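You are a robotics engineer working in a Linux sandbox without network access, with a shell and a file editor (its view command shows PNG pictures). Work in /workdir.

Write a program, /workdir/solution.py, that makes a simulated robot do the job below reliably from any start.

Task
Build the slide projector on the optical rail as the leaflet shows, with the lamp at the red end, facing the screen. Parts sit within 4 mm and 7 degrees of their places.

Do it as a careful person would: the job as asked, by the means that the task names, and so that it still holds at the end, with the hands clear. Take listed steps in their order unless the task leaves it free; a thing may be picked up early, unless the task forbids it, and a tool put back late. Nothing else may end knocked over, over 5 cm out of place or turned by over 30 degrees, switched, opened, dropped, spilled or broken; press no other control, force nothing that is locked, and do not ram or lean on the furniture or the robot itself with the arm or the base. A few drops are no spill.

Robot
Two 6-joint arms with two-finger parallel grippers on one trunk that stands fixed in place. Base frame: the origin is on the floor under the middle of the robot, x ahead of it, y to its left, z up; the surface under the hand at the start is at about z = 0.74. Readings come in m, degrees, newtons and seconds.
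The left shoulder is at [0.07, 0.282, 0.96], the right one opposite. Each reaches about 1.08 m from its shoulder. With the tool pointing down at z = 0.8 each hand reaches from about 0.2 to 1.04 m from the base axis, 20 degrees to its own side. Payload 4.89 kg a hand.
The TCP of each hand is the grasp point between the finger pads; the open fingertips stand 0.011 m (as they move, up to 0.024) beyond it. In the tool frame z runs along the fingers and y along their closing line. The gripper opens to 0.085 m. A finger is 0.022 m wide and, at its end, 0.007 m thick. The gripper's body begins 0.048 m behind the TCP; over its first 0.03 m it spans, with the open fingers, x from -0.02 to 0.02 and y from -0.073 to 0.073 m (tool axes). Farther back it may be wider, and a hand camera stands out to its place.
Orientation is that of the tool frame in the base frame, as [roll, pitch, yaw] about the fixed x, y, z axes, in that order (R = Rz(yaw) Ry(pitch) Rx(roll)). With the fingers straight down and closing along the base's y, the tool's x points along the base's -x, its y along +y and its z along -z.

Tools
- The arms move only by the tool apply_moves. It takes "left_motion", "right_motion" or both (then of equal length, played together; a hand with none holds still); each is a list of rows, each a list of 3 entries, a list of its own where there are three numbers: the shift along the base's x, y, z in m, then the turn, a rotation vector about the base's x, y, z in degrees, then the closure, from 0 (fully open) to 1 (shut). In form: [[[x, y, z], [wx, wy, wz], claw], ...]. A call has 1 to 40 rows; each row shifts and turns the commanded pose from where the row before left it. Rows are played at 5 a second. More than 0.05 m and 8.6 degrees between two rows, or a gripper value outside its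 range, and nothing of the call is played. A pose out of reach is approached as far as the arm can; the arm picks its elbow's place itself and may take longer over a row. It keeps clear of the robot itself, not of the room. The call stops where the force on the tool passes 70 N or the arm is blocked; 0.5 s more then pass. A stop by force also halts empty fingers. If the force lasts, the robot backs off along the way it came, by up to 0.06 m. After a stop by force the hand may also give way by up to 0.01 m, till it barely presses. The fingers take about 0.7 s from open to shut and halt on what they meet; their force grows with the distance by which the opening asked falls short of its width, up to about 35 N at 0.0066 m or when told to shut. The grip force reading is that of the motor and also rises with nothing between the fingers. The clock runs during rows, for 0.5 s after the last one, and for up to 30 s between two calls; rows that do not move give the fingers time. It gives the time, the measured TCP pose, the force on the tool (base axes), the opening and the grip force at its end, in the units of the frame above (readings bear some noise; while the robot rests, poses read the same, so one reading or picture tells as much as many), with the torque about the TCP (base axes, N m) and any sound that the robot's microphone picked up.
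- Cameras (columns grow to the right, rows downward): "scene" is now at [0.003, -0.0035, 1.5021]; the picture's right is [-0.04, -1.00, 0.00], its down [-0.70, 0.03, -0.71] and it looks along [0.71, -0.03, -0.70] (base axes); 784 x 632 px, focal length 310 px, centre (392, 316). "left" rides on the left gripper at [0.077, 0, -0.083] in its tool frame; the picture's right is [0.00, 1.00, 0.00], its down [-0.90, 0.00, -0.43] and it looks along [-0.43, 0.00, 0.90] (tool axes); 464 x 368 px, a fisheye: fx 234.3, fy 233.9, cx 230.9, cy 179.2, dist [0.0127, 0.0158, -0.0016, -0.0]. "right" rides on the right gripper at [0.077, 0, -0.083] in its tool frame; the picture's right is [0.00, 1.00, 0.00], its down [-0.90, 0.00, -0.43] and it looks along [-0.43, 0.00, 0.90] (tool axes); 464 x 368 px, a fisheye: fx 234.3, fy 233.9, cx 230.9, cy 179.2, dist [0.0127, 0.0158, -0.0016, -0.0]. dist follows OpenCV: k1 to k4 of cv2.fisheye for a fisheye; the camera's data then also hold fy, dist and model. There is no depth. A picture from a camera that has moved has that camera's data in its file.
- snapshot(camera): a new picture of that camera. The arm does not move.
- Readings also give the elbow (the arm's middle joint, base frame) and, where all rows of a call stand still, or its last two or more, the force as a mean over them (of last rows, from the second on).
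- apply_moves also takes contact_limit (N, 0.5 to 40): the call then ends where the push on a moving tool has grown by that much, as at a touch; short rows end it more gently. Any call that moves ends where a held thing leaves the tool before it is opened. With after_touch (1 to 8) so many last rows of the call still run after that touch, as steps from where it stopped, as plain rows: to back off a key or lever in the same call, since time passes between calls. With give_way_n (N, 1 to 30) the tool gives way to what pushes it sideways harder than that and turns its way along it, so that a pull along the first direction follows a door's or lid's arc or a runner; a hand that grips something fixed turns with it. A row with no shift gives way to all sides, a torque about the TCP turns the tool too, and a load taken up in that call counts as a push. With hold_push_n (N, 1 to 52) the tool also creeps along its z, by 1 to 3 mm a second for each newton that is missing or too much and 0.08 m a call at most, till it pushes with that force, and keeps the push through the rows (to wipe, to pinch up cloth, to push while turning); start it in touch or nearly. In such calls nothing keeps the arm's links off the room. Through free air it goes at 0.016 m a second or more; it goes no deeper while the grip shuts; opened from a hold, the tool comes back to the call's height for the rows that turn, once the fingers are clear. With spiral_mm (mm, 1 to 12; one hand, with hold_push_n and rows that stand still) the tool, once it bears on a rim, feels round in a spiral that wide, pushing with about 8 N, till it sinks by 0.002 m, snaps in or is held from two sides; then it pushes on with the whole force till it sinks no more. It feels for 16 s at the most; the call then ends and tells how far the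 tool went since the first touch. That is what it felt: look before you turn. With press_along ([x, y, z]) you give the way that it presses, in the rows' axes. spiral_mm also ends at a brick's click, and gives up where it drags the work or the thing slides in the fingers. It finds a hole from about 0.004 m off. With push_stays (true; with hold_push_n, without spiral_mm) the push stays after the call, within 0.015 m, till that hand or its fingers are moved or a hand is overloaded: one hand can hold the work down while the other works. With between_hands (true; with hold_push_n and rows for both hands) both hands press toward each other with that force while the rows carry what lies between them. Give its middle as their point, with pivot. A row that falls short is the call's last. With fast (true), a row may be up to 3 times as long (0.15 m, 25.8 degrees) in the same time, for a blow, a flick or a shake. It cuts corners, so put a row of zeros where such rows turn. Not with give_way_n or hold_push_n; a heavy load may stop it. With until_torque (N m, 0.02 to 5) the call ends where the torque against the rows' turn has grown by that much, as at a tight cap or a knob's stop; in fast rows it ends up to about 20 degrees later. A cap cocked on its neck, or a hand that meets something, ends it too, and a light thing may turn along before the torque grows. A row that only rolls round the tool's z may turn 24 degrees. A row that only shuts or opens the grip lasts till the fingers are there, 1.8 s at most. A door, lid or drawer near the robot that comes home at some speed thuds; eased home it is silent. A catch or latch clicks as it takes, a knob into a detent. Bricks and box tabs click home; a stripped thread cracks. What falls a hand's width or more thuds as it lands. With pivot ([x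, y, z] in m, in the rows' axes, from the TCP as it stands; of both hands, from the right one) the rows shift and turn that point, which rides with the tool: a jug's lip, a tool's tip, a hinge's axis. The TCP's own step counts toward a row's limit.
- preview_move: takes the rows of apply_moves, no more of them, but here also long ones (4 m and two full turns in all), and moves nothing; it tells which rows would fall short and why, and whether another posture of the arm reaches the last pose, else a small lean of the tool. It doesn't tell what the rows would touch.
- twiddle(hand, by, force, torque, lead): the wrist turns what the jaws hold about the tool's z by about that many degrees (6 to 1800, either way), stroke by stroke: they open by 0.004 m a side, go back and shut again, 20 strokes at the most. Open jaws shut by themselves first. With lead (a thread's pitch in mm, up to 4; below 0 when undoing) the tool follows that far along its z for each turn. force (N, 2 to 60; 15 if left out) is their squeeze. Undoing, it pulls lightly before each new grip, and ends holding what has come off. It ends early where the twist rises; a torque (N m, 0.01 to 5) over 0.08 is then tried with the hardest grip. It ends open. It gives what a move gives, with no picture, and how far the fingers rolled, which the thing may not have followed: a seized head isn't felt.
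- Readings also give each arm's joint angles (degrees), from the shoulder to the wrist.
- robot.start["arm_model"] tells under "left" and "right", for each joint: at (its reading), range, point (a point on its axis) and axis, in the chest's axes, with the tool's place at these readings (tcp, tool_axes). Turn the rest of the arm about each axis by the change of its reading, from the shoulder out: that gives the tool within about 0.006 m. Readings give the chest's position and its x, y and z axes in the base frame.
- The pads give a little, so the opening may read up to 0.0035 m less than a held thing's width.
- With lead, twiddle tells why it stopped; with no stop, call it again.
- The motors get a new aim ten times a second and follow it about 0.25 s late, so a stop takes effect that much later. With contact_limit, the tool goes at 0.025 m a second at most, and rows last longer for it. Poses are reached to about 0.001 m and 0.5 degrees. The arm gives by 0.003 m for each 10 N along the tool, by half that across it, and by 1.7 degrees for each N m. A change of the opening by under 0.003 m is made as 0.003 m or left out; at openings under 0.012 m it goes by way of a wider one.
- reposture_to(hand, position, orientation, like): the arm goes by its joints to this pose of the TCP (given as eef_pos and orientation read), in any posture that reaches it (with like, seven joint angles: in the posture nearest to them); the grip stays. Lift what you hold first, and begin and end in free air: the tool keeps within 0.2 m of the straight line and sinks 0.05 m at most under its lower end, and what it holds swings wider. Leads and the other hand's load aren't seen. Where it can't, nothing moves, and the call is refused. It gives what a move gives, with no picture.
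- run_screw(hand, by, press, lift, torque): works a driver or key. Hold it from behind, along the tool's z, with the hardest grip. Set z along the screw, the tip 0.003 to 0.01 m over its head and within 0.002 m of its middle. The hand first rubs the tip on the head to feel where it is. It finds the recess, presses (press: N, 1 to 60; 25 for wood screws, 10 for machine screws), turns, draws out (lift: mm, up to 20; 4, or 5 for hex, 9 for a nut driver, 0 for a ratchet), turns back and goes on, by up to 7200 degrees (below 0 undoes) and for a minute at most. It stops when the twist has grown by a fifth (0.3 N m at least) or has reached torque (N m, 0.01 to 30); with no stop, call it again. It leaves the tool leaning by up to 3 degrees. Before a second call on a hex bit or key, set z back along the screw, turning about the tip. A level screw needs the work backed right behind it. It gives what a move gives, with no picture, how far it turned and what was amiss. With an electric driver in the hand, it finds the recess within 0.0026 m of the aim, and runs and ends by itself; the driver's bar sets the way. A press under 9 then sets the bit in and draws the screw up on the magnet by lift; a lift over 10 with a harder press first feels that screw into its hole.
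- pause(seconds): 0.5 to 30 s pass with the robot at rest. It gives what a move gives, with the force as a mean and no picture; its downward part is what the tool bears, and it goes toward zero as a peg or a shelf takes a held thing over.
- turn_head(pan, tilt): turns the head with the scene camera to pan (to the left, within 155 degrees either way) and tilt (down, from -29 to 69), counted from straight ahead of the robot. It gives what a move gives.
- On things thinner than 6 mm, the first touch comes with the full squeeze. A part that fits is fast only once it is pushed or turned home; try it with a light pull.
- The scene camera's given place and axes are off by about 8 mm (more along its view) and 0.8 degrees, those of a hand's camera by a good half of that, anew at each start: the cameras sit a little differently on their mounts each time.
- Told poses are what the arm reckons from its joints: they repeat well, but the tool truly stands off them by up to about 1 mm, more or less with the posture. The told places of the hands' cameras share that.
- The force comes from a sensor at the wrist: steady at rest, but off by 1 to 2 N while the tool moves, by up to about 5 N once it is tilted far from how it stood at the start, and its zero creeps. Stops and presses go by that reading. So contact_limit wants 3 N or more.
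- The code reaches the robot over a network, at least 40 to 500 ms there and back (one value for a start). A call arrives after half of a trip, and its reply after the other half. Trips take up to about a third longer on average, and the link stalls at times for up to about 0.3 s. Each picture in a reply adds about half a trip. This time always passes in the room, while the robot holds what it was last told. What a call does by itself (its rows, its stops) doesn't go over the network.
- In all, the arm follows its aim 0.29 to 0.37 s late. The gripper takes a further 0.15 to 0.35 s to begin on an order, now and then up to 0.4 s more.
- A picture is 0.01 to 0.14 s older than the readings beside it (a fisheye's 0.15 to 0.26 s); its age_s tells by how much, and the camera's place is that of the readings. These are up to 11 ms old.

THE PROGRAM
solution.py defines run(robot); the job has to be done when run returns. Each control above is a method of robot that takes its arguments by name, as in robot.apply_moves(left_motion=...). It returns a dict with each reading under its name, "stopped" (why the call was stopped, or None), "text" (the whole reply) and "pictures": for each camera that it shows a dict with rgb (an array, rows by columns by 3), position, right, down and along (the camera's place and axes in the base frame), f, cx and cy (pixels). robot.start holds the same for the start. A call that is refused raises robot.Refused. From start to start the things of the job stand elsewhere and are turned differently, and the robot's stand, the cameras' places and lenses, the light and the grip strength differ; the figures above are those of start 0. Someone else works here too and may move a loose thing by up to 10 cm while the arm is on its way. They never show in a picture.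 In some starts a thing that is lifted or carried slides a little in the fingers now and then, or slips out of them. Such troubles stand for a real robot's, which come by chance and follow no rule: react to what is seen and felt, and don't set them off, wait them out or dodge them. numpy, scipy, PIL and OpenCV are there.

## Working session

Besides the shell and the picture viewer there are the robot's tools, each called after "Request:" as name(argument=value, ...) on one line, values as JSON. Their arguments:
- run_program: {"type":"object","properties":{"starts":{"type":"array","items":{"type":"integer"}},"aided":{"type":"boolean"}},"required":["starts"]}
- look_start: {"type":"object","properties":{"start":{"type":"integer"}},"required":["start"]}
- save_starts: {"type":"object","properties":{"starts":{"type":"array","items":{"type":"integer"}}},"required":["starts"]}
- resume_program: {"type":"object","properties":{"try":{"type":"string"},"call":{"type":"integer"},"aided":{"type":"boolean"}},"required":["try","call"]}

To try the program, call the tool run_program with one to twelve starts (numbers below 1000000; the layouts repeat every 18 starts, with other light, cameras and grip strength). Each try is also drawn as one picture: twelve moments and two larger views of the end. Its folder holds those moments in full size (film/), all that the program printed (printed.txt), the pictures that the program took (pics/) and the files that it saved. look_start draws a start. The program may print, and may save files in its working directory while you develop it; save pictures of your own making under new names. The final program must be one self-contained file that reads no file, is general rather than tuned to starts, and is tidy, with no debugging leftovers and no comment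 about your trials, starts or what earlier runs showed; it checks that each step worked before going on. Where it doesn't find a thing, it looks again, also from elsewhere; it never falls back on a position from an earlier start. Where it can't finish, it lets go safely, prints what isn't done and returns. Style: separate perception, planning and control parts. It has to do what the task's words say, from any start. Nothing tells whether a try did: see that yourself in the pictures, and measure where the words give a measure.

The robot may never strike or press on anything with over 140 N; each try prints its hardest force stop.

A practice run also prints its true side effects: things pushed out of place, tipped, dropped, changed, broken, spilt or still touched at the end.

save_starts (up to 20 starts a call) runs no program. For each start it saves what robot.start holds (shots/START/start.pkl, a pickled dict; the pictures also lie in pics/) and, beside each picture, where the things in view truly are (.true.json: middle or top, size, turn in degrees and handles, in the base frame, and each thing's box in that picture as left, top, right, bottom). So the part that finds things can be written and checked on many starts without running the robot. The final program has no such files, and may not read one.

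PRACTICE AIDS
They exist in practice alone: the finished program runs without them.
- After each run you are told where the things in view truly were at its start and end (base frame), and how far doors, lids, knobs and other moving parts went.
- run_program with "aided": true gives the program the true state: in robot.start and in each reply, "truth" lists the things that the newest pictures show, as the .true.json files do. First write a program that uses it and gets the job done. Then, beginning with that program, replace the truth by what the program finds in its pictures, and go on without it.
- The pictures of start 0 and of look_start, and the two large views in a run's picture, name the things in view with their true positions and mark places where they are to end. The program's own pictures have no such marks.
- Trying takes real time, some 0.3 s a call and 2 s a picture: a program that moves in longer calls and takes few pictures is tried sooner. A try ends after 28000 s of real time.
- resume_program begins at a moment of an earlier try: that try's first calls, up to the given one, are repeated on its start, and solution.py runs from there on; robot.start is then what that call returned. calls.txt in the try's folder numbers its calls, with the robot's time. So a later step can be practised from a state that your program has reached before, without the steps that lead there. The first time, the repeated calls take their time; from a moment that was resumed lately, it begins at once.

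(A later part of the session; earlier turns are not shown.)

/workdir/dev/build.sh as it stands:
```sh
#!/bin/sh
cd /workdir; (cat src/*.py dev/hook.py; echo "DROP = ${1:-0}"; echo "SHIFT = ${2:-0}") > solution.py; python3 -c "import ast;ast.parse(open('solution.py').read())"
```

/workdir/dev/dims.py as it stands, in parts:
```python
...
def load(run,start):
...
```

```bash
cd /workdir && cat src/40_control.py; grep -n "def drag" -A52 src/30_planning.py
```

```text
# ======================================================================================
# Control
# ======================================================================================

EMPTY = 0.4 * MM        # shut fingers that read less hold nothing


class Setback(Exception):
    """Something did not go as planned; the step is taken up again from what is seen then."""


class Control:
    def __init__(self, robot, world, planner):
        self.robot, self.world, self.planner, self.reply = robot, world, planner, robot.start
        self.claws = {hand: 0.0 for hand in HANDS}
        self.cameras = {hand: Camera() for hand in HANDS}
        self.missed_at = {}

    def play(self, hand, path, **limits):
        """Move the tool through the poses, one row for each. Returns why it stopped early, or None."""
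        for first in range(0, len(path), 40):
            poses = np.array([self.world.tools[hand], *path[first:first + 40]])
            shifts = np.diff(poses[:, :3, 3], axis=0)
            turns = Rotation.from_matrix(poses[1:, :3, :3] @ poses[:-1, :3, :3].transpose(0, 2, 1))
            rows = [[shift.round(6).tolist(), swing.round(4).tolist(), self.claws[hand]]
                    for shift, swing in zip(shifts, turns.as_rotvec(degrees=True))]
            try:
                self.reply = self.robot.apply_moves(**{f"{hand}_motion": rows}, **limits)
            except self.robot.Refused as refusal:
                raise Setback(f"a move was refused: {refusal}") from refusal
            self.world.note(self.reply)
            self.check_loads()
            if self.reply["stopped"]:
                return self.reply["stopped"]
            distance, angle = apart(self.world.tools[hand], poses[-1])
            if distance > 8 * MM or angle > 4:
                return "it fell short"
        return None

    def check_loads(self):
        for thing in self.world.things.values():
            lost = f"({thing.hand} hand): the held thing left" in (self.reply["stopped"] or "")
            if thing.hand and (lost or self.world.openings[thing.hand] < EMPTY):
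                thing.lost_at = self.world.middle_of(thing)
                thing.hand = thing.pose = None
                raise Setback(f"the {thing.name} slipped out of the fingers")

    def follow(self, hand, path, **limits):
        """Travel a finely stepped path: slowly at its ends, several steps to a row between them."""
        chosen, last = [], self.world.tools[hand]
        for k, tool in enumerate(path[:-1]):
            distance, angle = apart(last, path[k + 1])
            if distance > min(0.038, 0.012 + 0.003 * min(k, len(path) - 2 - k)) or angle > 8.3:
                chosen.append(last := tool)
        stopped = self.play(hand, chosen + [path[-1]] * 3, **limits)
        if stopped:
            raise Setback(f"the {hand} arm stopped on its way: {stopped}")

    def way_to(self, hand, goal):
        for room in (15 * MM, 8 * MM, 3 * MM):
            path = self.planner.route(hand, goal, room)
            if path is not None:
                return path
        raise Setback(f"the {hand} arm has no free way")

    def travel(self, hand, goal):
        self.follow(hand, self.way_to(hand, goal))

    def approach(self, hand, goal):
        """Travel to a goal among the things: look ahead shortly before it, then feel the way in."""
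        path = self.way_to(hand, goal)
        far = np.flatnonzero(np.linalg.norm(path[:, :3, 3] - goal[:3, 3], axis=1) > 0.06)
        if len(far):
            self.follow(hand, path[:far[-1] + 1])
            path = path[far[-1] + 1:]
            self.look_ahead(hand)
        self.follow(hand, path, contact_limit=10)

    def look_ahead(self, hand):
        """Stop if a thing is not seen at its place, unless it was missed there before and proved to be hidden."""
        for thing in misplaced(self.world.kit(), [self.look(hand)], self.world.known()):
            before, self.missed_at[thing] = self.missed_at.get(thing), thing.pose
            if before is None or apart(before, thing.pose)[0] > 4 * MM:
                raise Setback(f"the {thing.name} is no longer where it was")

    def park(self, hand):
        goal = self.planner.waiting_pose(hand)
        if apart(self.world.tools[hand], goal)[0] > 0.01:
            self.travel(hand, goal)
        self.open_fully(hand)

    def open_fully(self, hand):
        if self.claws[hand] and not self.world.held(hand):
            self.set_opening(hand, FULL_OPENING)

    def withdraw(self):
        """Get both hands out of the way, the freer one first. A hand that is hemmed in feels its way up."""
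        def hindrance(hand):
            return self.planner.route(hand, self.planner.waiting_pose(hand)) is None, len(self.world.held(hand))

        for attempt, hand in enumerate(3 * sorted(HANDS, key=hindrance)):
            with suppress(Setback):
                if attempt >= 4 and hindrance(hand)[0]:
                    self.straight(hand, raised(self.world.tools[hand], LIFT), 4 * MM, contact_limit=5)
                self.park(hand)

    def straight(self, hand, goal, pace=10 * MM, **limits):
        start = self.world.tools[hand]
        distance, angle = apart(start, goal)
        shares = np.linspace(0, 1, 2 + int(max(distance / pace, angle / 3)))[1:]
        line = [start @ small_move(difference(start, goal) * share) for share in shares]
        return self.play(hand, line + [goal] * 2, **limits)

    def set_opening(self, hand, opening):
        self.claws[hand] = float(np.clip(1 - opening / FULL_OPENING, 0, 1))
        self.play(hand, [self.world.tools[hand]] * 3)

    def look(self, hand):
        return View(self.cameras[hand], self.robot.snapshot(camera=hand)["pictures"][hand], self.world)

    def touch_down(self, hand, depth):
        """Lower the tool by up to this depth, till it meets something."""
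        self.straight(hand, raised(self.world.tools[hand], -depth), 1.5 * MM, contact_limit=4)

    def pinch(self, hand, tool, width, flush):
        """Close in on the tool pose and shut the fingers. If they do not find that width, back off again.

        For a flush pinch the fingertips first feel for the table, so that they close right on it.
        """
        self.straight(hand, backed(tool, BACK_OFF - 8 * MM))
        self.straight(hand, tool, 4 * MM, contact_limit=5)
        if apart(self.world.tools[hand], tool)[0] < 2.5 * MM:
            if flush:
                self.touch_down(hand, 12 * MM)
                log('touched', self.world.tools[hand][2, 3] - tool[2, 3], self.reply[f'{hand}_force'])
                growth = tip_reach(width) - tip_reach(self.world.openings[hand])
                self.straight(hand, raised(self.world.tools[hand], -growth * tool[2, 2] - 0.3 * MM))
            self.set_opening(hand, 0)
            log('grasp', hand, width, self.world.openings[hand], self.reply[f'{hand}_force'], self.reply[f"{hand}_gripper_force"])
            if max(EMPTY, width - 4.5 * MM) < self.world.openings[hand] < width + 3 * MM:
                return True
            self.set_opening(hand, opening_for(width))
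        self.straight(hand, backed(tool))
        return False

    def drag(self, hand, tool, shift):
        """Set the shut fingertips on a thing and draw it along the table under a light push."""
        self.set_opening(hand, 0)
        self.approach(hand, raised(tool, LIFT))
        self.touch_down(hand, LIFT + 6 * MM)
        pressing = raised(self.world.tools[hand], -2 * MM)
        self.play(hand, pose(np.outer(np.linspace(0, 1, 30), shift)) @ pressing, contact_limit=20)
        log('dragged', self.reply[f'{hand}_force'], self.reply['stopped'])
        self.straight(hand, raised(self.world.tools[hand], LIFT))

    def let_go(self, hand, width):
        self.set_opening(hand, opening_for(width))
        self.straight(hand, backed(self.world.tools[hand]))

    def lay_down(self, thing):
        """Lower the held thing till it touches the table, and let go of it there."""
        hand, tool = thing.hand, self.planner.laying_pose(thing)
        if tool is None:
            raise Setback(f"there is no free spot for the {thing.name}")
        self.travel(hand, raised(tool, LIFT))
        self.straight(hand, tool)
        self.touch_down(hand, 0.04)
        thing.pose, thing.hand = self.world.pose_of(thing), None
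        self.let_go(hand, max(thing.width, self.world.openings[hand]))
350:    def drag(self, thing):
351-        """Hand, tool pose and shift with which shut fingertips draw a fallen thing into the open, or None."""
352-        source, middle = self.source(thing), self.world.middle_of(thing)
353-        headings, lengths = lattice(np.arange(0, 360, 20), (0.04, 0.08, 0.13)).T
354-        obstacles, options = self.surroundings(thing, floor=0), []
355-        least = min(0, thing.shape.gaps(thing.pose[None], obstacles)[0]) - 0.5 * MM
356-        for shift in turn(Z, headings) @ X * lengths[:, None]:
357-            slide = pose(np.linspace(0, 1, 16)[:, None] * shift)
358-            gaps = thing.shape.gaps(slide @ thing.pose, obstacles)
359-            if gaps.min() > least and middle[0] + shift[0] > self.world.bench[0][0] - 0.02:
360-                site = replace(source, pose=slide[-1] @ thing.pose)
361-                costs = [g.cost for h in HANDS for g in self.usable(h, grips_on(thing.shape), [site], 1, EASY)[:1]]
362-                options.append((min([20, *costs]) + 10 * shift[0] - 40 * gaps[-1], slide))
363-        above = carry(thing.pose, thing.shape.mass_centre + lattice(*[(0, -0.012, 0.012)] * 3)) + 0.2 * Z
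364-        depths = np.array([thing.shape.solids.at(thing.pose).cast(point, -Z[None])[0][0] for point in above])
365-        top = (above - np.outer(np.minimum(depths, 0.2), Z))[np.isfinite(depths).argmax()]
366-        yaw, lean = lattice(np.arange(-90, 91, 15), np.arange(0, 61, 10)).T
367-        tools = pose(top, turn(Z, yaw) @ turn(Y, -lean) @ FINGERS_DOWN)
368-        tools = backed(tools @ pose(np.outer(lean > 0, X) * 11 * MM), tip_reach(0))
369-        tools = np.concatenate([tools, tools @ HALF_TURN])
370-        for (_, slide), hand in itertools.product(sorted(options, key=lambda option: option[0]), HANDS):
371-            ways = np.concatenate([slide[::3, None] @ tools, [raised(tools, LIFT), raised(slide[-1] @ tools, LIFT)]])
372-            cost = self.effort(hand, ways, TIGHT.strain)
373-            for k in np.argsort(cost)[:np.isfinite(cost).sum()]:
374-                if min(*hand_body(0).gaps(ways[:, k], obstacles), *self.arm_gaps(hand, ways[:, k], obstacles)) > 2 * MM:
375-                    return hand, tools[k], slide[-1, :3, 3]
376-        return None
377-
378-    # ---- looking
379-
380-    def viewpoints(self, hand, targets, eyes=(), other_tools=None, ignoring=()):
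381-        """Tool poses, best first, from which the hand's camera sees the targets from a new side.
382-
383-        Unless one of the earlier eyes saw them broadside, this one should.
384-        """
385-        centre = targets.mean(0)
386-        nearest = max(0.17, 1.5 * np.linalg.norm(targets - centre, axis=1).max())
387-        azimuth, elevation, roll, farther = lattice(np.arange(0, 360, 15), (15, 25, 38, 51, 64, 77),
388-                                                    np.arange(-90, 91, 30), np.geomspace(1, 3, 6)).T
389-        tools = looking_at(centre, azimuth, elevation, nearest * farther, roll)
390-        cameras = tools @ CAMERA_ON_TOOL
391-        sights, earlier = unit(centre - cameras[:, :3, 3]), unit(centre - np.reshape(eyes, (-1, 3)))
392-        cost = self.effort(hand, [tools], 0.9) + 1.5 * farther + 0.3 * (roll / 90) ** 2
393-        cost += 0.5 * ((elevation - 48) / 25) ** 2 + 3 * ((sights @ earlier.T) ** 4).sum(1)
394-        (low, high), wrists = self.world.bench, backed(tools, 0.25)[:, :3, 3]
395-        cost[(wrists[:, 0] < 0.35) | (wrists[:, 1] < low[1] - 0.12) | (wrists[:, 1] > high[1] + 0.12)] = np.inf
396-        spreads, axes = np.linalg.eigh(np.cov(targets.T))
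397-        new, old = (np.linalg.norm(s @ axes * np.sqrt(spreads[0] / spreads), axis=1) for s in (sights, earlier))
398-        cost += 4 * ramp(np.maximum(new, old.max(initial=0)), 0.6, 0.1)
399-        other_tools = [self.world.tools[OTHER[hand]]] if other_tools is None else other_tools
400-        other_hand = hand_solids(self.world.openings[OTHER[hand]]).at(other_tools[0])
401-        hiding = sum((t.shape.solids.at(t.pose) for t in self.world.resting() if t not in ignoring),
402-                     other_hand + self.world.arms[OTHER[hand]].solids(other_tools[0]))
```

```bash
cd /workdir && ls runs/017_start135 runs/017_start127 runs/017_start134; grep -a -n -E "drag|SETBACK|INJECT" runs/017_start135/log.txt | cut -c1-200; cat dev/at.py
```

```text
runs/017_start127:
calls.txt
film.png
log.txt
printed.txt
solution.py
states.pkl

runs/017_start134:
calls.txt
film.png
log.txt
printed.txt
rec.pkl
solution.py
states.pkl

runs/017_start135:
calls.txt
film.png
log.txt
printed.txt
solution.py
states.pkl
25:#51 INJECT shift ['rail'] [-0.0553  0.0344  0.    ]
26:#53 SETBACK the rail is no longer where it was
27:#53 INJECT lamp [0.6934, 0.3496, 0.9887] 0.0
50:#93 INJECT shift ['rail'] [ 0.0018 -0.0621  0.    ]
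56:#109 SETBACK the rail is no longer where it was
88:#147 INJECT shift ['first holder'] [-0.0374 -0.0138  0.    ]
90:#150 SETBACK the first holder is no longer where it was
119:#197 INJECT first holder [0.8275, 0.0466, 0.8419] 0.06
131:#216 INJECT second holder [0.768, -0.0068, 0.9525] 0.0
133:#217 SETBACK the second holder slipped out of the fingers
191:#315 INJECT colour filter [0.8658, -0.0083, 0.9547] 0.0
193:#316 SETBACK the colour filter slipped out of the fingers
210:#346 INJECT shift ['colour filter'] [ 0.0382 -0.0138  0.    ]
211:#347 drag ('right', array([ 0.7399, -0.1983, -0.6428]), array([-0.1222, -0.0445,  0.    ]))
212:#350 SETBACK the colour filter is no longer where it was
227:#381 drag ('right', array([ 0.7399, -0.1983, -0.6428]), array([-0.0752, -0.0274,  0.    ]))
230:#388 SETBACK the colour filter lay where no grip leads it to its seat
254:#419 drag ('right', array([ 0.5  ,  0.   , -0.866]), array([-0.08,  0.  ,  0.  ]))
256:#426 SETBACK the colour filter lay where no grip leads it to its seat
from util import *
# at.py run name call [n views] [state call]
def at(run,name,call,n=3,sc=None,size=330,margin=None):
    L=rec(run); ks=[k for k in range(call+1) if L[k][0]=='snapshot'][-n:]
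    w=state(run,call if sc is None else sc).world; V=[state(run,k-1).control.look(L[k][1]['camera']) for k in ks]
    return w,V
if __name__=='__main__':
    rows=[]
    for a in sys.argv[1:]:
        a=a.split(','); w,V=at(a[0],a[1],*map(int,a[2:]))
        rows.append(hs([overlay(v,[w.things[a[1]]],others=w.known(),size=330) for v in V]))
    cv2.imwrite('/workdir/v/a.png',vs(rows))
```

```bash
cd /workdir && sed -n 312,324p runs/017_start135/calls.txt | cut -c1-160; echo; grep -a -n -E "drag|SETBACK|INJECT" runs/017_start127/log.txt | cut -c1-160 | head -24; echo;  grep -a -n -E "drag|SETBACK|INJECT" runs/017_start134/log.txt | cut -c1-160 | head -10
```

```text
312 861.1 s apply_moves
313 869.2 s apply_moves
314 869.2 s snapshot
315 870.6 s apply_moves
316 874.2 s apply_moves
317 876.1 s apply_moves
318 879.0 s apply_moves
319 885.0 s apply_moves
320 887.4 s apply_moves
321 894.1 s apply_moves
322 896.2 s apply_moves
323 900.4 s apply_moves
324 900.5 s snapshot

24:#46 INJECT shift ['lamp'] [-0.0187  0.0862  0.    ]
26:#49 SETBACK the lamp is no longer where it was
44:#79 INJECT shift ['lamp'] [ 0.0588 -0.0254  0.    ]
46:#82 SETBACK the lamp is no longer where it was
64:#112 INJECT shift ['lamp'] [-0.0833 -0.0194  0.    ]
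66:#116 SETBACK the lamp is no longer where it was
84:#146 INJECT shift ['lamp'] [0.022  0.0182 0.    ]
86:#149 SETBACK the lamp is no longer where it was
112:#196 INJECT lamp [0.7293, -0.0406, 0.8346] 0.0459
145:#246 INJECT second holder [0.7469, 0.336, 0.8653] 0.0
147:#247 SETBACK the second holder slipped out of the fingers
186:#313 INJECT screen [0.9696, 0.1109, 0.9606] 0.0
188:#314 SETBACK the screen slipped out of the fingers
236:#393 INJECT colour filter [0.7667, -0.023, 0.9346] 0.0
238:#394 SETBACK the colour filter slipped out of the fingers
259:#440 SETBACK the lamp is no longer where it was
287:#467 SETBACK the colour filter had to be put down
310:#505 SETBACK the first holder is no longer where it was
339:#532 SETBACK the first holder is no longer where it was
368:#559 SETBACK the first holder is no longer where it was
396:#585 SETBACK the lamp had to be put down
414:#626 SETBACK the first holder is no longer where it was
443:#653 SETBACK the first holder is no longer where it was
472:#680 SETBACK the first holder is no longer where it was

28:#54 INJECT lamp [0.9176, -0.045, 0.8841] 0.0
30:#55 SETBACK the lamp slipped out of the fingers
50:#92 INJECT shift ['rail'] [-0.0165  0.0203  0.    ]
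56:#108 SETBACK the rail is no longer where it was
89:#153 INJECT first holder [0.9208, 0.2598, 0.9452] 0.0
91:#154 SETBACK the first holder slipped out of the fingers
112:#193 SETBACK the left arm has no free way
113:#193 SETBACK the left arm has no free way
114:#193 SETBACK the left arm has no free way
115:#193 SETBACK the left arm has no free way
```

Request:
resume_program(try="017_start135", call=324)

```text
start 135: the program ran to its end; ended at 2034 s after 387 calls; force stops 0; side effects: none; picture: runs/020_start135/film.png
truly, at the start (base frame, m): optical rail middle [0.813, 0.031, 0.766], turned -132.0 degrees; projector lamp middle [0.825, 0.288, 0.796], turned -89.0 degrees; slot holder middle [0.695, 0.288, 0.793], turned -89.0 degrees; slot holder middle [0.824, 0.39, 0.793], turned -89.0 degrees; projection screen middle [0.694, 0.388, 0.807], turned -89.0 degrees; colour filter middle [0.754, -0.297, 0.776], turned -89.0 degrees; arrow slide middle [0.755, -0.362, 0.776], turned -89.0 degrees; mounted lens middle [0.752, -0.232, 0.776], turned -89.0 degrees; optics post tray middle [0.764, 0.339, 0.753], turned -89.0 degrees; optics mount tray middle [0.794, -0.296, 0.751], turned -89.0 degrees
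truly, at the end (base frame, m): optical rail middle [0.813, 0.031, 0.766], turned -132.0 degrees; projector lamp middle [0.895, 0.123, 0.815], turned -134.0 degrees; slot holder middle [0.783, -0.002, 0.812], turned -132.0 degrees; slot holder middle [0.836, 0.057, 0.812], turned -132.0 degrees; projection screen middle [0.723, -0.069, 0.826], turned -132.0 degrees; colour filter middle [0.882, 0.109, 0.851], turned 46.0 degrees; arrow slide middle [0.836, 0.057, 0.851], turned 48.0 degrees; mounted lens middle [0.783, -0.002, 0.851], turned -132.0 degrees; empty can middle [0.445, -0.66, 0.957], turned 180.0 degrees; empty can middle [0.36, -0.66, 0.957], turned 180.0 degrees
truly, parts that move: sandwich press switch turns from -7 (shut) to 7 (open) degrees: -7 at the start, -7 to -7 on the way, -7 at the end; black player clock key slides from 0 (shut) to 3 (open) mm: -0 at the start, -0 to -0 on the way, -0 at the end; clock reset key slides from 0 (shut) to 3 (open) mm: -0 at the start, -0 to -0 on the way, -0 at the end
Setback: the right arm stopped on its way: stopped in row 6 (right hand): the force on the tool changed by as much as was asked; the commanded pose now lies on the row's line, as far along as the tool got
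Setback: the second holder had to be put down
Setback: the colour filter lay where no grip leads it to its seat
Setback: the colour filter lay where no grip leads it to its seat
The projector is built.
```

View /workdir/runs/020_start135/film.png

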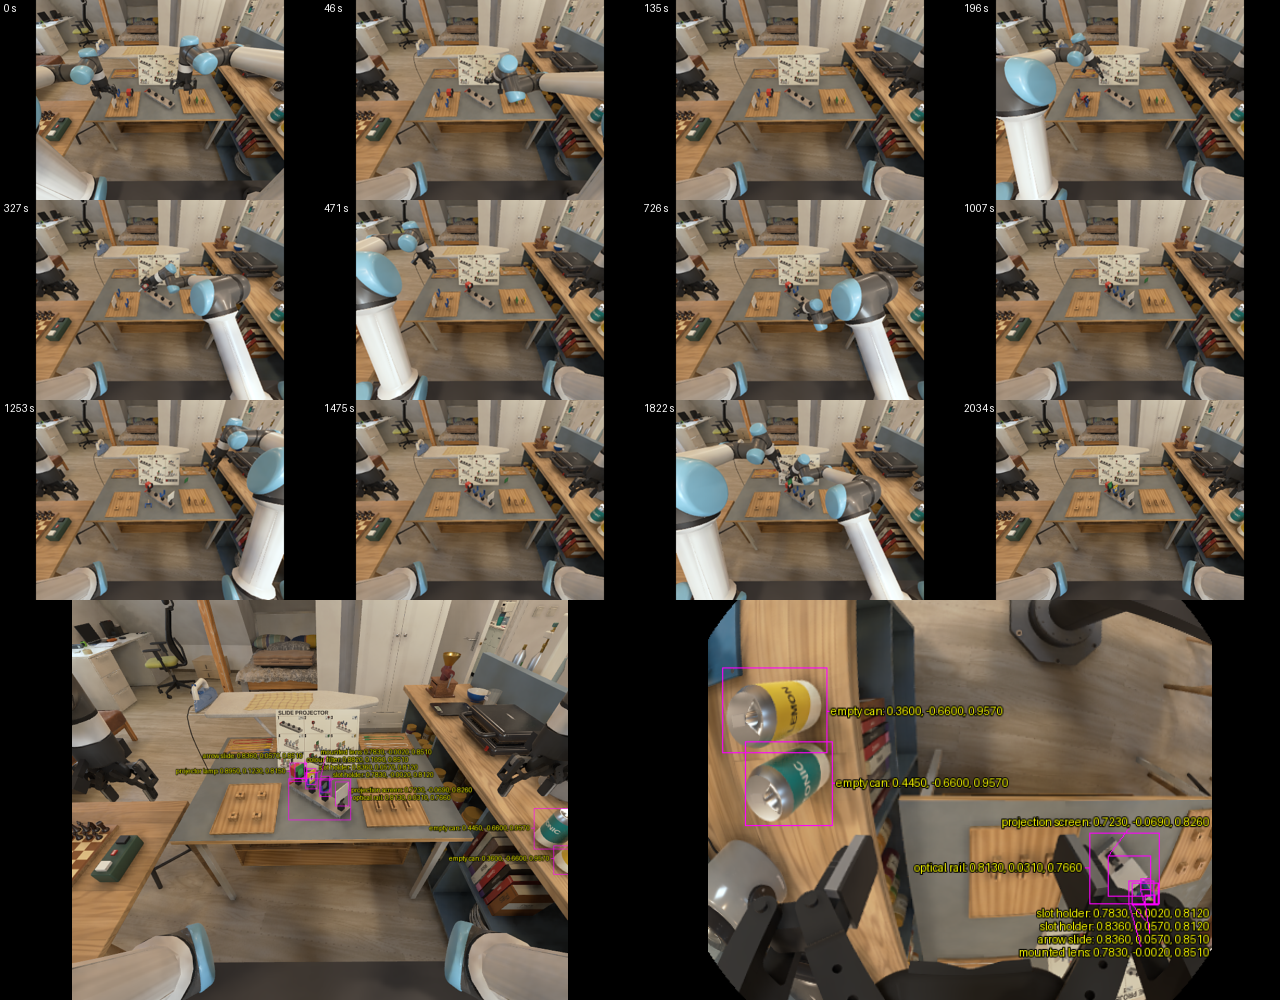

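```bash
cd /workdir && python3 - <<'E'
import json,glob
for s in range(18):
    f=glob.glob(f'shots/{s}/pics/*scene*.true.json')+glob.glob(f'shots/{s}/*scene*.true.json')
    if not f: print(s,'none'); continue
    T=json.load(open(f[0])); T=T if isinstance(T,list) else T.get('things',T)
    print(s,[(t['name'].split()[-1],round(t['centre'][2],3),round(t.get('tilt',0))) for t in T if t['name'] in('projector lamp','slot holder','projection screen','colour filter','arrow slide','mounted lens')])
E
grep -n "class World" -A95 src/*.py | cut -d- -f3- | head -130
```

```text
0 [('lamp', 0.771, 90), ('holder', 0.793, 0), ('holder', 0.793, 0), ('screen', 0.807, 0), ('filter', 0.776, 0), ('slide', 0.776, 0), ('lens', 0.776, 0)]
1 [('lamp', 0.771, 90), ('holder', 0.793, 0), ('holder', 0.793, 0), ('screen', 0.807, 0), ('filter', 0.776, 0), ('slide', 0.776, 0), ('lens', 0.776, 0)]
2 [('lamp', 0.796, 0), ('holder', 0.793, 0), ('holder', 0.793, 0), ('screen', 0.807, 0), ('filter', 0.776, 0), ('slide', 0.776, 0), ('lens', 0.776, 0)]
3 [('lamp', 0.796, 0), ('holder', 0.793, 0), ('holder', 0.793, 0), ('screen', 0.807, 0), ('filter', 0.776, 0), ('slide', 0.776, 0), ('lens', 0.776, 0)]
4 [('lamp', 0.796, 0), ('holder', 0.793, 0), ('holder', 0.793, 0), ('screen', 0.807, 0), ('filter', 0.776, 0), ('slide', 0.776, 0), ('lens', 0.776, 0)]
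5 [('lamp', 0.796, 0), ('holder', 0.793, 0), ('holder', 0.793, 0), ('screen', 0.807, 0), ('filter', 0.776, 0), ('slide', 0.776, 0), ('lens', 0.776, 0)]
6 [('lamp', 0.796, 0), ('holder', 0.793, 0), ('holder', 0.793, 0), ('screen', 0.807, 0), ('filter', 0.776, 0), ('slide', 0.776, 0), ('lens', 0.776, 0)]
7 [('lamp', 0.796, 0), ('holder', 0.793, 0), ('holder', 0.793, 0), ('screen', 0.807, 0), ('filter', 0.776, 0), ('slide', 0.776, 0), ('lens', 0.776, 0)]
8 [('lamp', 0.774, 89), ('holder', 0.793, 0), ('holder', 0.793, 0), ('screen', 0.807, 0), ('filter', 0.776, 0), ('slide', 0.776, 0), ('lens', 0.776, 0)]
9 [('lamp', 0.796, 0), ('holder', 0.793, 0), ('holder', 0.793, 0), ('screen', 0.807, 0), ('filter', 0.776, 0), ('slide', 0.776, 0), ('lens', 0.776, 0)]
10 [('lamp', 0.775, 90), ('holder', 0.793, 0), ('holder', 0.793, 0), ('screen', 0.807, 0), ('filter', 0.776, 0), ('slide', 0.776, 0), ('lens', 0.776, 0)]
11 [('lamp', 0.796, 0), ('holder', 0.793, 0), ('holder', 0.793, 0), ('screen', 0.807, 0), ('filter', 0.776, 0), ('slide', 0.776, 0), ('lens', 0.776, 0)]
12 [('lamp', 0.771, 90), ('holder', 0.793, 0), ('holder', 0.793, 0), ('screen', 0.807, 0), ('filter', 0.776, 0), ('slide', 0.776, 0), ('lens', 0.776, 0)]
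13 [('lamp', 0.771, 90), ('holder', 0.793, 0), ('holder', 0.793, 0), ('screen', 0.807, 0), ('filter', 0.776, 0), ('slide', 0.776, 0), ('lens', 0.776, 0)]
14 [('lamp', 0.796, 0), ('holder', 0.793, 0), ('holder', 0.793, 0), ('screen', 0.807, 0), ('filter', 0.776, 0), ('slide', 0.776, 0), ('lens', 0.776, 0)]
15 [('lamp', 0.796, 0), ('holder', 0.793, 0), ('holder', 0.793, 0), ('screen', 0.807, 0), ('filter', 0.776, 0), ('slide', 0.776, 0), ('lens', 0.776, 0)]
16 [('lamp', 0.796, 0), ('holder', 0.793, 0), ('holder', 0.793, 0), ('screen', 0.807, 0), ('filter', 0.776, 0), ('slide', 0.776, 0), ('lens', 0.776, 0)]
17 [('lamp', 0.775, 88), ('holder', 0.793, 0), ('holder', 0.793, 0), ('screen', 0.807, 0), ('filter', 0.776, 0), ('slide', 0.776, 0), ('lens', 0.776, 0)]
src/10_models.py:231:class World:
    """All that is known: the things, what stands round them, and the state of the hands."""

    def __init__(self, start):
        self.arms = {hand: Arm(hand, start) for hand in HANDS}
        shapes = {"leaflet": LEAFLET, "rail": RAIL, **{step.part: step.shape for step in STEPS}}
        self.things = {name: Thing(name, shape) for name, shape in shapes.items()}
        self.trays, self.done = [Thing("tray", shape) for shape in TRAYS], set()
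        self.bench = None
        self.tools, self.openings = {}, {}
        self.note(start)

    def note(self, reply):
        for hand in HANDS:
            axes = Rotation.from_euler("xyz", reply[f"{hand}_orientation"], degrees=True).as_matrix()
            self.tools[hand] = pose(reply[f"{hand}_eef_pos"], axes)
            self.openings[hand] = reply[f"{hand}_opening"]

    def robot_solids(self):
        left, right = (hand_solids(self.openings[hand]).at(self.tools[hand]) + self.arms[hand].solids(self.tools[hand])
                       for hand in HANDS)
        return left + right

    def known(self):
        return [thing for thing in (*self.things.values(), *self.trays) if thing.pose is not None]

    def resting(self):
        return [thing for thing in self.known() if not thing.hand]

    def kit(self):
        """The rail and the parts, as far as they rest at a known place."""
        return [thing for thing in self.resting() if thing.shape is RAIL or thing.shape.stand]

    def held(self, *hands):
        return [thing for thing in self.things.values() if thing.hand in hands]

    def pose_of(self, thing):
        return self.tools[thing.hand] @ thing.pose if thing.hand else thing.pose

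    def middle_of(self, thing):
        return carry(self.pose_of(thing), thing.shape.middle[None])[0]

    def seat_of(self, step):
        return self.things[step.base].pose @ pose(np.array(step.seat) * MM)

    def misfit(self, step):
        """Distance and angle by which the part is off its seat."""
        thing, centre = self.things[step.part], pose(step.shape.middle)
        if thing.pose is None or self.things[step.base].pose is None:
            return np.inf, np.inf
        return min((apart(self.seat_of(step) @ facing @ centre, self.pose_of(thing) @ centre)
                    for facing in step.shape.facings), key=lambda off: off[1])

    def judge(self, step):
        """Note whether the part, as last measured, sits in its seat."""
        distance, angle = self.misfit(step)
        self.done.discard(step)
        if not self.things[step.part].hand and distance < 3.2 * MM and angle < 6:
            self.done.add(step)
        return step in self.done

    def mark_bench(self):
        """Note the corners of the area over which the kit is laid out."""
        places = np.array([self.middle_of(thing) for thing in self.kit()])
        self.bench = places.min(0), places.max(0)

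    def search_area(self):
        """Two corners of the part of the table on which things of the job may be."""
        if self.bench is None:
            return (0.55, -0.68), (1.3, 0.68)
        low, high = self.bench
        return (low[0] - 0.2, low[1] - 0.2), (1.3, high[1] + 0.2)
```

```bash
cd /workdir && sh dev/build.sh && tail -2 solution.py && sed -n 394,404p runs/017_start127/calls.txt && sed -n 154,164p runs/017_start134/calls.txt
```

```text
DROP = 0
SHIFT = 0
394 1126.2 s snapshot
395 1126.3 s snapshot
396 1127.9 s apply_moves
397 1130.0 s apply_moves
398 1132.2 s apply_moves
399 1141.1 s apply_moves
400 1142.7 s apply_moves
401 1148.8 s apply_moves
402 1151.2 s apply_moves
403 1155.4 s apply_moves
404 1155.5 s snapshot
154 471.4 s apply_moves
155 474.2 s apply_moves
156 476.6 s apply_moves
157 482.9 s apply_moves
158 485.2 s apply_moves
159 489.4 s apply_moves
160 489.6 s snapshot
161 493.6 s apply_moves
162 493.7 s snapshot
163 497.4 s apply_moves
164 497.6 s snapshot
```

Request:
resume_program(try="017_start135", call=324, aided=true)

```text
start 135: the program ran to its end; ended at 2126 s after 417 calls; force stops 0; side effects: none; picture: runs/021_start135/film.png
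truly, at the start (base frame, m): optical rail middle [0.813, 0.031, 0.766], turned -132.0 degrees; projector lamp middle [0.825, 0.288, 0.796], turned -89.0 degrees; slot holder middle [0.695, 0.288, 0.793], turned -89.0 degrees; slot holder middle [0.824, 0.39, 0.793], turned -89.0 degrees; projection screen middle [0.694, 0.388, 0.807], turned -89.0 degrees; colour filter middle [0.754, -0.297, 0.776], turned -89.0 degrees; arrow slide middle [0.755, -0.362, 0.776], turned -89.0 degrees; mounted lens middle [0.752, -0.232, 0.776], turned -89.0 degrees; optics post tray middle [0.764, 0.339, 0.753], turned -89.0 degrees; optics mount tray middle [0.794, -0.296, 0.751], turned -89.0 degrees
truly, at the end (base frame, m): optical rail middle [0.813, 0.031, 0.766], turned -132.0 degrees; projector lamp middle [0.895, 0.123, 0.815], turned -134.0 degrees; slot holder middle [0.783, -0.002, 0.812], turned -132.0 degrees; slot holder middle [0.837, 0.057, 0.812], turned -133.0 degrees; projection screen middle [0.723, -0.069, 0.826], turned -132.0 degrees; colour filter middle [0.882, 0.109, 0.851], turned 46.0 degrees; arrow slide middle [0.837, 0.057, 0.851], turned 47.0 degrees; mounted lens middle [0.783, -0.001, 0.851], turned -132.0 degrees; empty can middle [0.445, -0.66, 0.957], turned 180.0 degrees; empty can middle [0.36, -0.66, 0.957], turned 180.0 degrees
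truly, parts that move: sandwich press switch turns from -7 (shut) to 7 (open) degrees: -7 at the start, -7 to -7 on the way, -7 at the end; clock reset key slides from 0 (shut) to 3 (open) mm: -0 at the start, -0 to -0 on the way, -0 at the end
Setback: the second holder lay where no grip leads it to its seat
Setback: the first holder is no longer where it was
Setback: the second holder had to be put down
Setback: the colour filter lay where no grip leads it to its seat
Setback: the colour filter lay where no grip leads it to its seat
The projector is built.
calls 418 pics 150 cpu 88 time 2125.9
```

```bash
cd /workdir && cut -c1-170 runs/021_start135/log.txt | head -75; grep -a -n -E "drag|SETBACK" runs/021_start135/log.txt | cut -c1-200
```

```text
#25 confirm leaflet [815. 757.] 0.92 [7.8 0.2]
#25 confirm rail [1509. 1417.] 0.93 [0.5 0.1]
#25 confirm lamp [1117. 1011.] 0.9 [0.6 0.1]
#25 confirm first holder [851. 762.] 0.89 [1.  0.1]
#25 confirm second holder [856. 766.] 0.88 [1.  0.1]
#25 confirm screen [995. 906.] 0.9 [0.3 0.1]
#25 confirm colour filter [659. 425.] 0.64 [7.2 8. ]
#25 confirm arrow slide [304. 258.] 0.82 [1.8 0.6]
#25 confirm lens [337. 323.] 0.93 [1.  0.7]
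#25 confirm colour filter [418. 187.] 0.44 [6.4 2.6]
#25 search colour filter 0.9445234708392604
#25       err search colour filter [  1.3  -1.  -10.6] yaw -134.7 46.0 tilt 90.7 90
#38 calibrated [array([ 0.7979,  2.9345, -2.1402]), array([-2.3727,  3.2799,  5.5729])] [np.float64(0.94), np.float64(0.89), np.float64(0.92), np.float64(0.92), np.float6
#38       err first rail [-0.   0.2 -1.5] yaw -132.0 -132.0 tilt 0.2 0
#38       err first lamp [ 0.8 -0.1 -1.4] yaw -132.0 -132.0 tilt 0.2 0
#38       err first first holder [-0.5 -0.  -1.1] yaw 48.0 -132.0 tilt 0.2 0
#38       err first second holder [-0.5 -0.  -1.1] yaw -132.0 -132.0 tilt 0.2 0
#38       err first screen [-0.1 -0.1 -0.8] yaw 48.0 -132.0 tilt 0.2 0
#38       err first colour filter [ 0.1 -0.5 -4.3] yaw -134.6 46.0 tilt 89.6 90
#38       err first arrow slide [ 0.2 -1.1 -1.2] yaw -89.0 -89.0 tilt 1.4 0
#38       err first lens [ 0.  -0.2 -1.6] yaw 91.4 -89.0 tilt 0.8 0
#38 ===== lamp
#45 confirm lamp [460. 441.] 0.94 [0.4 0.4]
#45       err inspect lamp [ 0.6 -0.1 -1.3] yaw -132.0 -132.0 tilt 0.2 0
#45 ===== first holder
#52 confirm first holder [366. 337.] 0.9 [0.9 0.2]
#52       err inspect first holder [-0.7  0.4 -0.6] yaw 48.0 -132.0 tilt 0.1 0
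#52 ===== second holder
#58 confirm second holder [356. 325.] 0.89 [0.8 0.4]
#58       err inspect second holder [-0.6 -0.  -0.4] yaw -132.0 -132.0 tilt 0.2 0
#59 drag None
#59 SETBACK the second holder lay where no grip leads it to its seat
#79 confirm leaflet [690. 653.] 0.93 [6.  0.5]
#79 confirm rail [1252. 1176.] 0.93 [0.3 0.3]
#79 confirm lamp [976. 887.] 0.9 [0.3 0.5]
#79 confirm first holder [733. 673.] 0.91 [0.8 0.2]
#79 confirm second holder [734. 674.] 0.91 [1.  0.2]
#79 confirm screen [898. 842.] 0.93 [0.7 0.3]
#79 confirm colour filter [618. 590.] 0.94 [0.5 1.9]
#79 confirm arrow slide [280. 252.] 0.87 [1.6 0.9]
#79 confirm lens [307. 301.] 0.95 [0.7 0.4]
#79 confirm tray [1129. 1047.] 0.92 [3.1 0.5]
#79 ===== second holder
#85 confirm second holder [370. 326.] 0.86 [0.8 0.3]
#85       err inspect second holder [-0.6  0.2 -0.5] yaw -132.1 -132.0 tilt 0.1 0
#85 grip right 0.06 [-0.1736  0.     -0.9848] [0.0132 0.     0.0779] 0.6154580945476207
#91 confirm second holder [134. 131.] 0.91 [0.2 0.2]
#94 grasp right 0.06 0.06 [-1.3, -0.3, -0.9] 36.5
#97 SETBACK the first holder is no longer where it was
#107 confirm leaflet [296. 273.] 0.89 [0.9 0.2]
#107 confirm rail [739. 712.] 0.95 [0.3 0.2]
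#107 confirm lamp [542. 510.] 0.92 [0.3 0.1]
#107 confirm first holder [336.  38.] 0.11 [2.5 2.9]
#107 confirm screen [364. 336.] 0.9 [1.5 0.5]
#107 confirm colour filter [177. 158.] 0.84 [2.1 1.5]
#107 confirm arrow slide [66. 51.] 0.67 [2.3 2.2]
#107 confirm lens [57. 56.] 0.84 [0.3 1.3]
#107 confirm tray [415. 370.] 0.87 [4.9 0.4]
#107 confirm first holder [334.  36.] 0.1 [1.2 3.6]
#107 search first holder 0.8306188925081434
#107       err search first holder [ 0.7 -2.1 -4.7] yaw -131.5 -132.0 tilt 0.5 0
#107 search arrow slide 0.7532467532467533
#107       err search arrow slide [  8.3 -19.4  -5.7] yaw -78.5 -89.0 tilt 28.3 0
#114 confirm leaflet [418. 395.] 0.92 [0.4 0.2]
#114 confirm rail [1363. 1350.] 0.98 [0.2 0.1]
#114 confirm lamp [916. 863.] 0.93 [0.2 0.1]
#114 confirm first holder [652. 563.] 0.85 [3.5 0.8]
#114 confirm screen [674. 622.] 0.91 [0.5 0.2]
#114 confirm colour filter [178. 158.] 0.84 [0.9 0.2]
#114 confirm lens [139. 138.] 0.93 [0.8 1. ]
#114 confirm tray [732. 641.] 0.86 [5.  0.3]
#114 confirm arrow slide [243.  34.] 0.13 [2.  2.7]
#114 search arrow slide 0.8020833333333334
#114       err search arrow slide [-1.2  2.  -0.5] yaw 96.0 -89.0 tilt 8.4 0
#114 ===== first holder
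31:#59 drag None
32:#59 SETBACK the second holder lay where no grip leads it to its seat
49:#97 SETBACK the first holder is no longer where it was
77:#119 SETBACK the second holder had to be put down
132:#220 drag ('right', array([ 0.7399, -0.1983, -0.6428]), array([-0.0752, -0.0274,  0.    ]))
134:#226 dragged [-0.5, 0.3, -0.4] None
135:#227 SETBACK the colour filter lay where no grip leads it to its seat
152:#256 drag ('right', array([ 0.483 , -0.1294, -0.866 ]), array([-0.0752,  0.0274,  0.    ]))
154:#262 dragged [0.2, -0.2, 2.8] None
155:#263 SETBACK the colour filter lay where no grip leads it to its seat
```

```bash
cd /workdir && cat src/25_search.py
```

```text
@lru_cache(maxsize=None)
def pattern_of(shape):
    """For each plain colour of the shape: points within its boxes, and as many just outside their edges."""
    chance, pattern = np.random.default_rng(0), {}
    for colour in dict.fromkeys(shape.solids.colours):
        if colour not in ("steel", ""):
            boxes = shape.solids[shape.solids.colours == colour]
            chosen = chance.choice(len(boxes.halves), 120, p=boxes.halves.prod(1) / boxes.halves.prod(1).sum())
            within = boxes.frames[chosen, :3, 3] + boxes.halves[chosen] * chance.uniform(-0.9, 0.9, (120, 3))
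            within = within[np.linalg.norm(within - Z * shape.window[0], axis=1) > shape.window[1]][:48]
            reach = max(8 * MM, boxes.halves.max() / 8)
            around = chance.choice(boxes.wire(3 * MM), 600) + unit(chance.normal(size=(600, 3))) * reach
            pattern[colour] = within, around[boxes.clearance(around) > 0.7 * reach][:48]
    return pattern


def colour_share(views, colour, points_in):
    """The share of the views in which points show the colour; points_in gives them for a view."""
    votes = sum(view.votes(points_in(view), colour) for view in views)
    return votes[..., 0] / (votes[..., 1] + 0.7)


def colour_match(thing, poses, views):
    """How well the thing's colours fill its shape and end there, at each of a stack of poses."""
    matches = []
    for colour, (within, around) in pattern_of(thing.shape).items():
        points = np.vstack([within, around])
        shares = colour_share(views, colour, lambda view: carry(view.frame_of(thing) @ poses, points))
        matches.append(shares[:, :len(within)].mean(1) - shares[:, len(within):].mean(1))
    return np.mean(matches, 0)


def distinct(shape, poses, count, least=10 * MM):
    """The first poses that differ clearly from one another."""
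    corners, chosen = lattice(*zip(shape.low, shape.high)), []
    while len(poses) and len(chosen) < count:
        chosen.append(poses[0])
        for facing in shape.facings:
            moved = carry(poses, corners) - carry(chosen[-1] @ facing, corners)
            poses = poses[np.linalg.norm(moved, axis=2).mean(1) > least]
    return np.array(chosen)


def climb(shape, seeds, merit, freedom):
    """Improve the best seeds by ever smaller random moves along the free axes; the best come first."""
    chance = np.random.default_rng(0)
    poses = distinct(shape, seeds[np.argsort(-merit(seeds))], 20, 18 * MM)
    stride = np.repeat([(shape.high - shape.low).max() / 14, 15 * DEG], 3) * freedom
    for scale in np.geomspace(1, 0.07, 10):
        steps = chance.normal(size=(24, 6)) * stride * scale
        steps[0] = 0
        pivots = pose(carry(poses, shape.mass_centre[None]))
        trials = pivots @ np.array([small_move(step) for step in steps]) @ inverse(pivots) @ poses[:, None]
        poses = trials[range(len(poses)), merit(trials.reshape(-1, 4, 4)).reshape(len(poses), -1).argmax(1)]
    return poses[np.argsort(-merit(poses))]


def area_round(place):
    return place[:2] - 0.15, place[:2] + 0.15


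def lying_poses(shape):
    """The poses in which the shape lies flat on one of its sides or on its top."""
    poses = pose(axes=np.concatenate([turn(Y, [90, -90]), turn(X, [90, -90, 180])]))
    poses[:, 2, 3] = (TABLE_Z + TRAY_Z) / 2 - carry(poses, shape.points)[..., 2].min(1)
    return poses if shape is LAMP else poses[:2]


def guesses_on_table(thing, views, others, area, rests=None):
    """Likely poses of the thing within an area (two corners) of the table, by its colours.

    rests are the poses in which it may be, but for its place and heading; without them it may lie anyhow.
    """
    shape, chance, level = thing.shape, np.random.default_rng(len(views)), rests is not None
    colour, (within, _) = next(iter(pattern_of(shape).items()))
    taken = sum((t.shape.solids.at(t.pose) for t in others if not (level and t.shape.solids.colours[0] == "wood")),
                Solids.from_table([(0, 2000, -2000, 2000, 0, TABLE_Z / MM - 4, "")]))
    heights = carry(rests, within)[..., 2] if level else np.array([TABLE_Z + 3 * MM, TABLE_Z + 0.14])
    ticks = (np.arange(low, high + MM, 8 * MM) for low, high in (*zip(*area), (heights.min(), heights.max())))
    cells = np.stack(np.meshgrid(*ticks, indexing="ij"), -1)
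    shares = colour_share(views, colour, lambda view: cells.reshape(len(cells), -1, 3)).reshape(cells.shape[:3])
    odds = (np.maximum(shares - uniform_filter(shares, 13), 0) * shares) ** 3 * (taken.clearance(cells) > 4 * MM)
    anchors = chance.choice(cells.reshape(-1, 3), 3000, p=(odds.ravel() + 1e-12) / (odds.ravel() + 1e-12).sum())
    if level:
        seeds = pose(axes=turn(Z, chance.uniform(0, 360, 3000))) @ chance.choice(rests, 3000)
    else:
        seeds = pose(axes=Rotation.random(3000, chance).as_matrix())
    freedom = np.array([1, 1, 0, 0, 0, 1]) if level else np.ones(6)
    seeds[:, :3, 3] += (anchors - carry(seeds, chance.choice(within, (3000, 1)))[:, 0]) * freedom[:3]

    def merit(poses):
        gaps = taken.clearance(carry(poses, shape.points[::3]), MM if level else 0.03).min(1)
        return colour_match(thing, poses, views) - 8 * np.abs(gaps - np.clip(gaps, 0, 8 * MM))

    return distinct(shape, climb(shape, seeds, merit, freedom), 6 if level else 8, 10 * MM if level else 25 * MM)


def tumbled(thing):
    """The thing's pose, and those in which it is tipped about the middle of its main colour."""
    boxes = thing.shape.solids
    cloud = boxes[boxes.colours == boxes.colours[0]].wire(1)
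    centre = pose((cloud.min(0) + cloud.max(0)) / 2)
    turns = centre @ pose(axes=Rotation.create_group("O").as_matrix()) @ inverse(centre)
    return distinct(thing.shape, thing.pose @ np.array([np.eye(4), *turns]), 24)


def guesses_in_hand(thing, views):
    """Likely poses of a held thing that may have slid or swivelled between the pads."""
    x, z, swivel = lattice(*[np.linspace(-1, 1, 9)] * 3).T
    seeds = pose(np.outer(x, X) * 0.024 + np.outer(z, Z) * 0.024, turn(Y, swivel * 48)) @ thing.pose
    poses = climb(thing.shape, seeds, lambda trials: colour_match(thing, trials, views), [1, 0, 1, 0, 1, 0])
    return distinct(thing.shape, poses, 5, 4 * MM)


def levelled(thing):
    """The upright pose nearest to the thing's present one."""
    yaw = np.arctan2(-thing.pose[0, 1], thing.pose[1, 1]) / DEG
    middle = carry(thing.pose, thing.shape.middle[None])[0]
    level = pose(axes=turn(Z, yaw)) @ thing.shape.upright
    return pose((middle - carry(level, thing.shape.middle[None])[0]) * [1, 1, 0]) @ level


def stands_of(things):
    """The stands of those things that are upright at the height of their tray."""
    return [Thing("stand", t.shape.stand, t.pose) for t in things
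            if t.shape.stand and not t.hand and t.pose[2, 2] > 0.98 and abs(t.pose[2, 3] - TRAY_Z) < 6 * MM]


def share_found(support):
    expected, found = support.sum(0)
    return found / (expected + 10)


def best_fit(thing, guesses, information, views, others):
    """Fit the thing from each guess and leave it at the best. Returns the share of its outline found."""
    results, reach = [], 24 if thing.shape is LEAFLET else 10
    within = next(iter(pattern_of(thing.shape).values()))[0]
    taken = [t.shape.solids.at(t.pose) for t in others if t is not thing and not t.hand]
    for thing.pose in guesses:
        support = fit({thing: information}, views, [*others, *stands_of([thing])], reach)[thing]
        if any(np.mean(solids.clearance(carry(thing.pose, within)) < -MM) > 0.4 for solids in taken):
            support[:, 1] = 0
        results.append((support.sum(0) @ [-0.55, 1], share_found(support), thing.pose))
    _, share, thing.pose = max(results, key=lambda result: result[0])
    return share


def tray_under(tray, parts, views):
    """The pose of a tray, from the parts that stand on it, or None if there are none."""
    kind = TRAYS[tray.shape]
    feet = np.array([stand.pose for stand in stands_of(parts) if stand.shape is kind])
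    if not len(feet):
        return None
    places = np.pad(STAND_PLACES[kind] * MM, ((0, 0), (0, 1)))
    poses = np.array([levelled(replace(tray, pose=foot @ facing @ pose(-place)))
                      for foot in feet for facing in kind.facings for place in places])
    best_fit(tray, poses[np.argsort(-colour_match(tray, poses, views))[:6]], trust(MM, (0.2, 0.2, 1)), views, parts)
    return min((levelled(tray) @ facing for facing in kind.facings),
               key=lambda way: np.linalg.norm(carry(way, places) - feet[:, None, :3, 3], axis=2).min(1).sum())


def right_way_up(card, views):
    """The pose of a mount with its plain end, and not the end with the window, as the top."""
    patch = lattice([0], (-1.5, 1.5), (-2, 0, 2)) * MM
    probes = np.array([(0, 0, 48), (0, 0, 14), (0, 17, 48), (0, -17, 48), (0, 19, 14), (0, -19, 14)]) * MM
    plainer_top = 0
    for view in views:
        facing = unit(view.eye - card.pose[:3, 3]) @ card.pose[:3, 0]
        pixels = view.project(carry(card.pose @ pose(probes + X * 2 * MM * np.sign(facing)), patch))
        if view.read(pixels, view.clear).min() > 0.99:
            top, bottom, *margins = view.read(pixels).mean(1)
            above, below = np.linalg.norm([top, bottom] - np.reshape(margins, (2, 2, 3)).mean(1), axis=1)
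            plainer_top += (below - above) * facing ** 2 / np.sum((view.eye - card.pose[:3, 3]) ** 2)
    return card.pose if plainer_top >= 0 else card.pose @ pose(Z * card.shape.high[2], turn(X, 180))


def misplaced(things, views, others, least=0.45):
    """Those of the things of which much should be in the views, but less than this share is."""
    stand_ins = [replace(thing) for thing in things]
    support = fit(dict.fromkeys(stand_ins, trust(MM, 1)), views, [t for t in others if t not in things], 3)
    return [thing for thing, stand_in in zip(things, stand_ins)
            if support[stand_in][:, 0].sum() > 50 and share_found(support[stand_in]) < least]
```

Request:
resume_program(try="017_start134", call=160, aided=true)

```text
start 134: the program ran to its end; ended at 1172 s after 248 calls; force stops 0; side effects: none; picture: runs/022_start134/film.png
truly, at the start (base frame, m): optical rail middle [0.846, -0.057, 0.766], turned -45.0 degrees; projector lamp middle [0.998, 0.186, 0.774], turned 131.0 degrees; slot holder middle [0.806, 0.21, 0.793], turned -90.0 degrees; slot holder middle [0.936, 0.309, 0.793], turned -90.0 degrees; projection screen middle [0.806, 0.31, 0.807], turned -90.0 degrees; colour filter middle [0.837, -0.386, 0.776], turned -91.0 degrees; arrow slide middle [0.836, -0.451, 0.776], turned -91.0 degrees; mounted lens middle [0.837, -0.321, 0.776], turned -91.0 degrees; optics post tray middle [0.876, 0.26, 0.753], turned -90.0 degrees; optics mount tray middle [0.877, -0.386, 0.751], turned -91.0 degrees
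truly, at the end (base frame, m): optical rail middle [0.846, -0.057, 0.766], turned -45.0 degrees; projector lamp middle [0.759, 0.03, 0.815], turned -45.0 degrees; slot holder middle [0.821, -0.032, 0.812], turned -45.0 degrees; slot holder middle [0.877, -0.089, 0.812], turned 135.0 degrees; projection screen middle [0.941, -0.153, 0.826], turned 134.0 degrees; colour filter middle [0.773, 0.016, 0.851], turned -45.0 degrees; arrow slide middle [0.821, -0.032, 0.851], turned -44.0 degrees; mounted lens middle [0.876, -0.089, 0.851], turned -45.0 degrees; empty can middle [0.46, -0.76, 0.957], turned 180.0 degrees; empty can middle [0.545, -0.76, 0.957], turned 180.0 degrees; white player clock key middle [0.545, 0.66, 0.786], slid to -0.0 (shut 0.0, open 0.003); clock reset key middle [0.6, 0.66, 0.783], slid to -0.0 (shut 0.0, open 0.003)
truly, parts that move: white player clock key slides from 0 (shut) to 3 (open) mm: -0 at the start, -0 to -0 on the way, -0 at the end; clock reset key slides from 0 (shut) to 3 (open) mm: -0 at the start, -0 to -0 on the way, -0 at the end; black player clock key slides from 0 (shut) to 3 (open) mm: -0 at the start, -0 to -0 on the way, -0 at the end
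The projector is built.
calls 249 pics 89 cpu 39 time 1172.2
```

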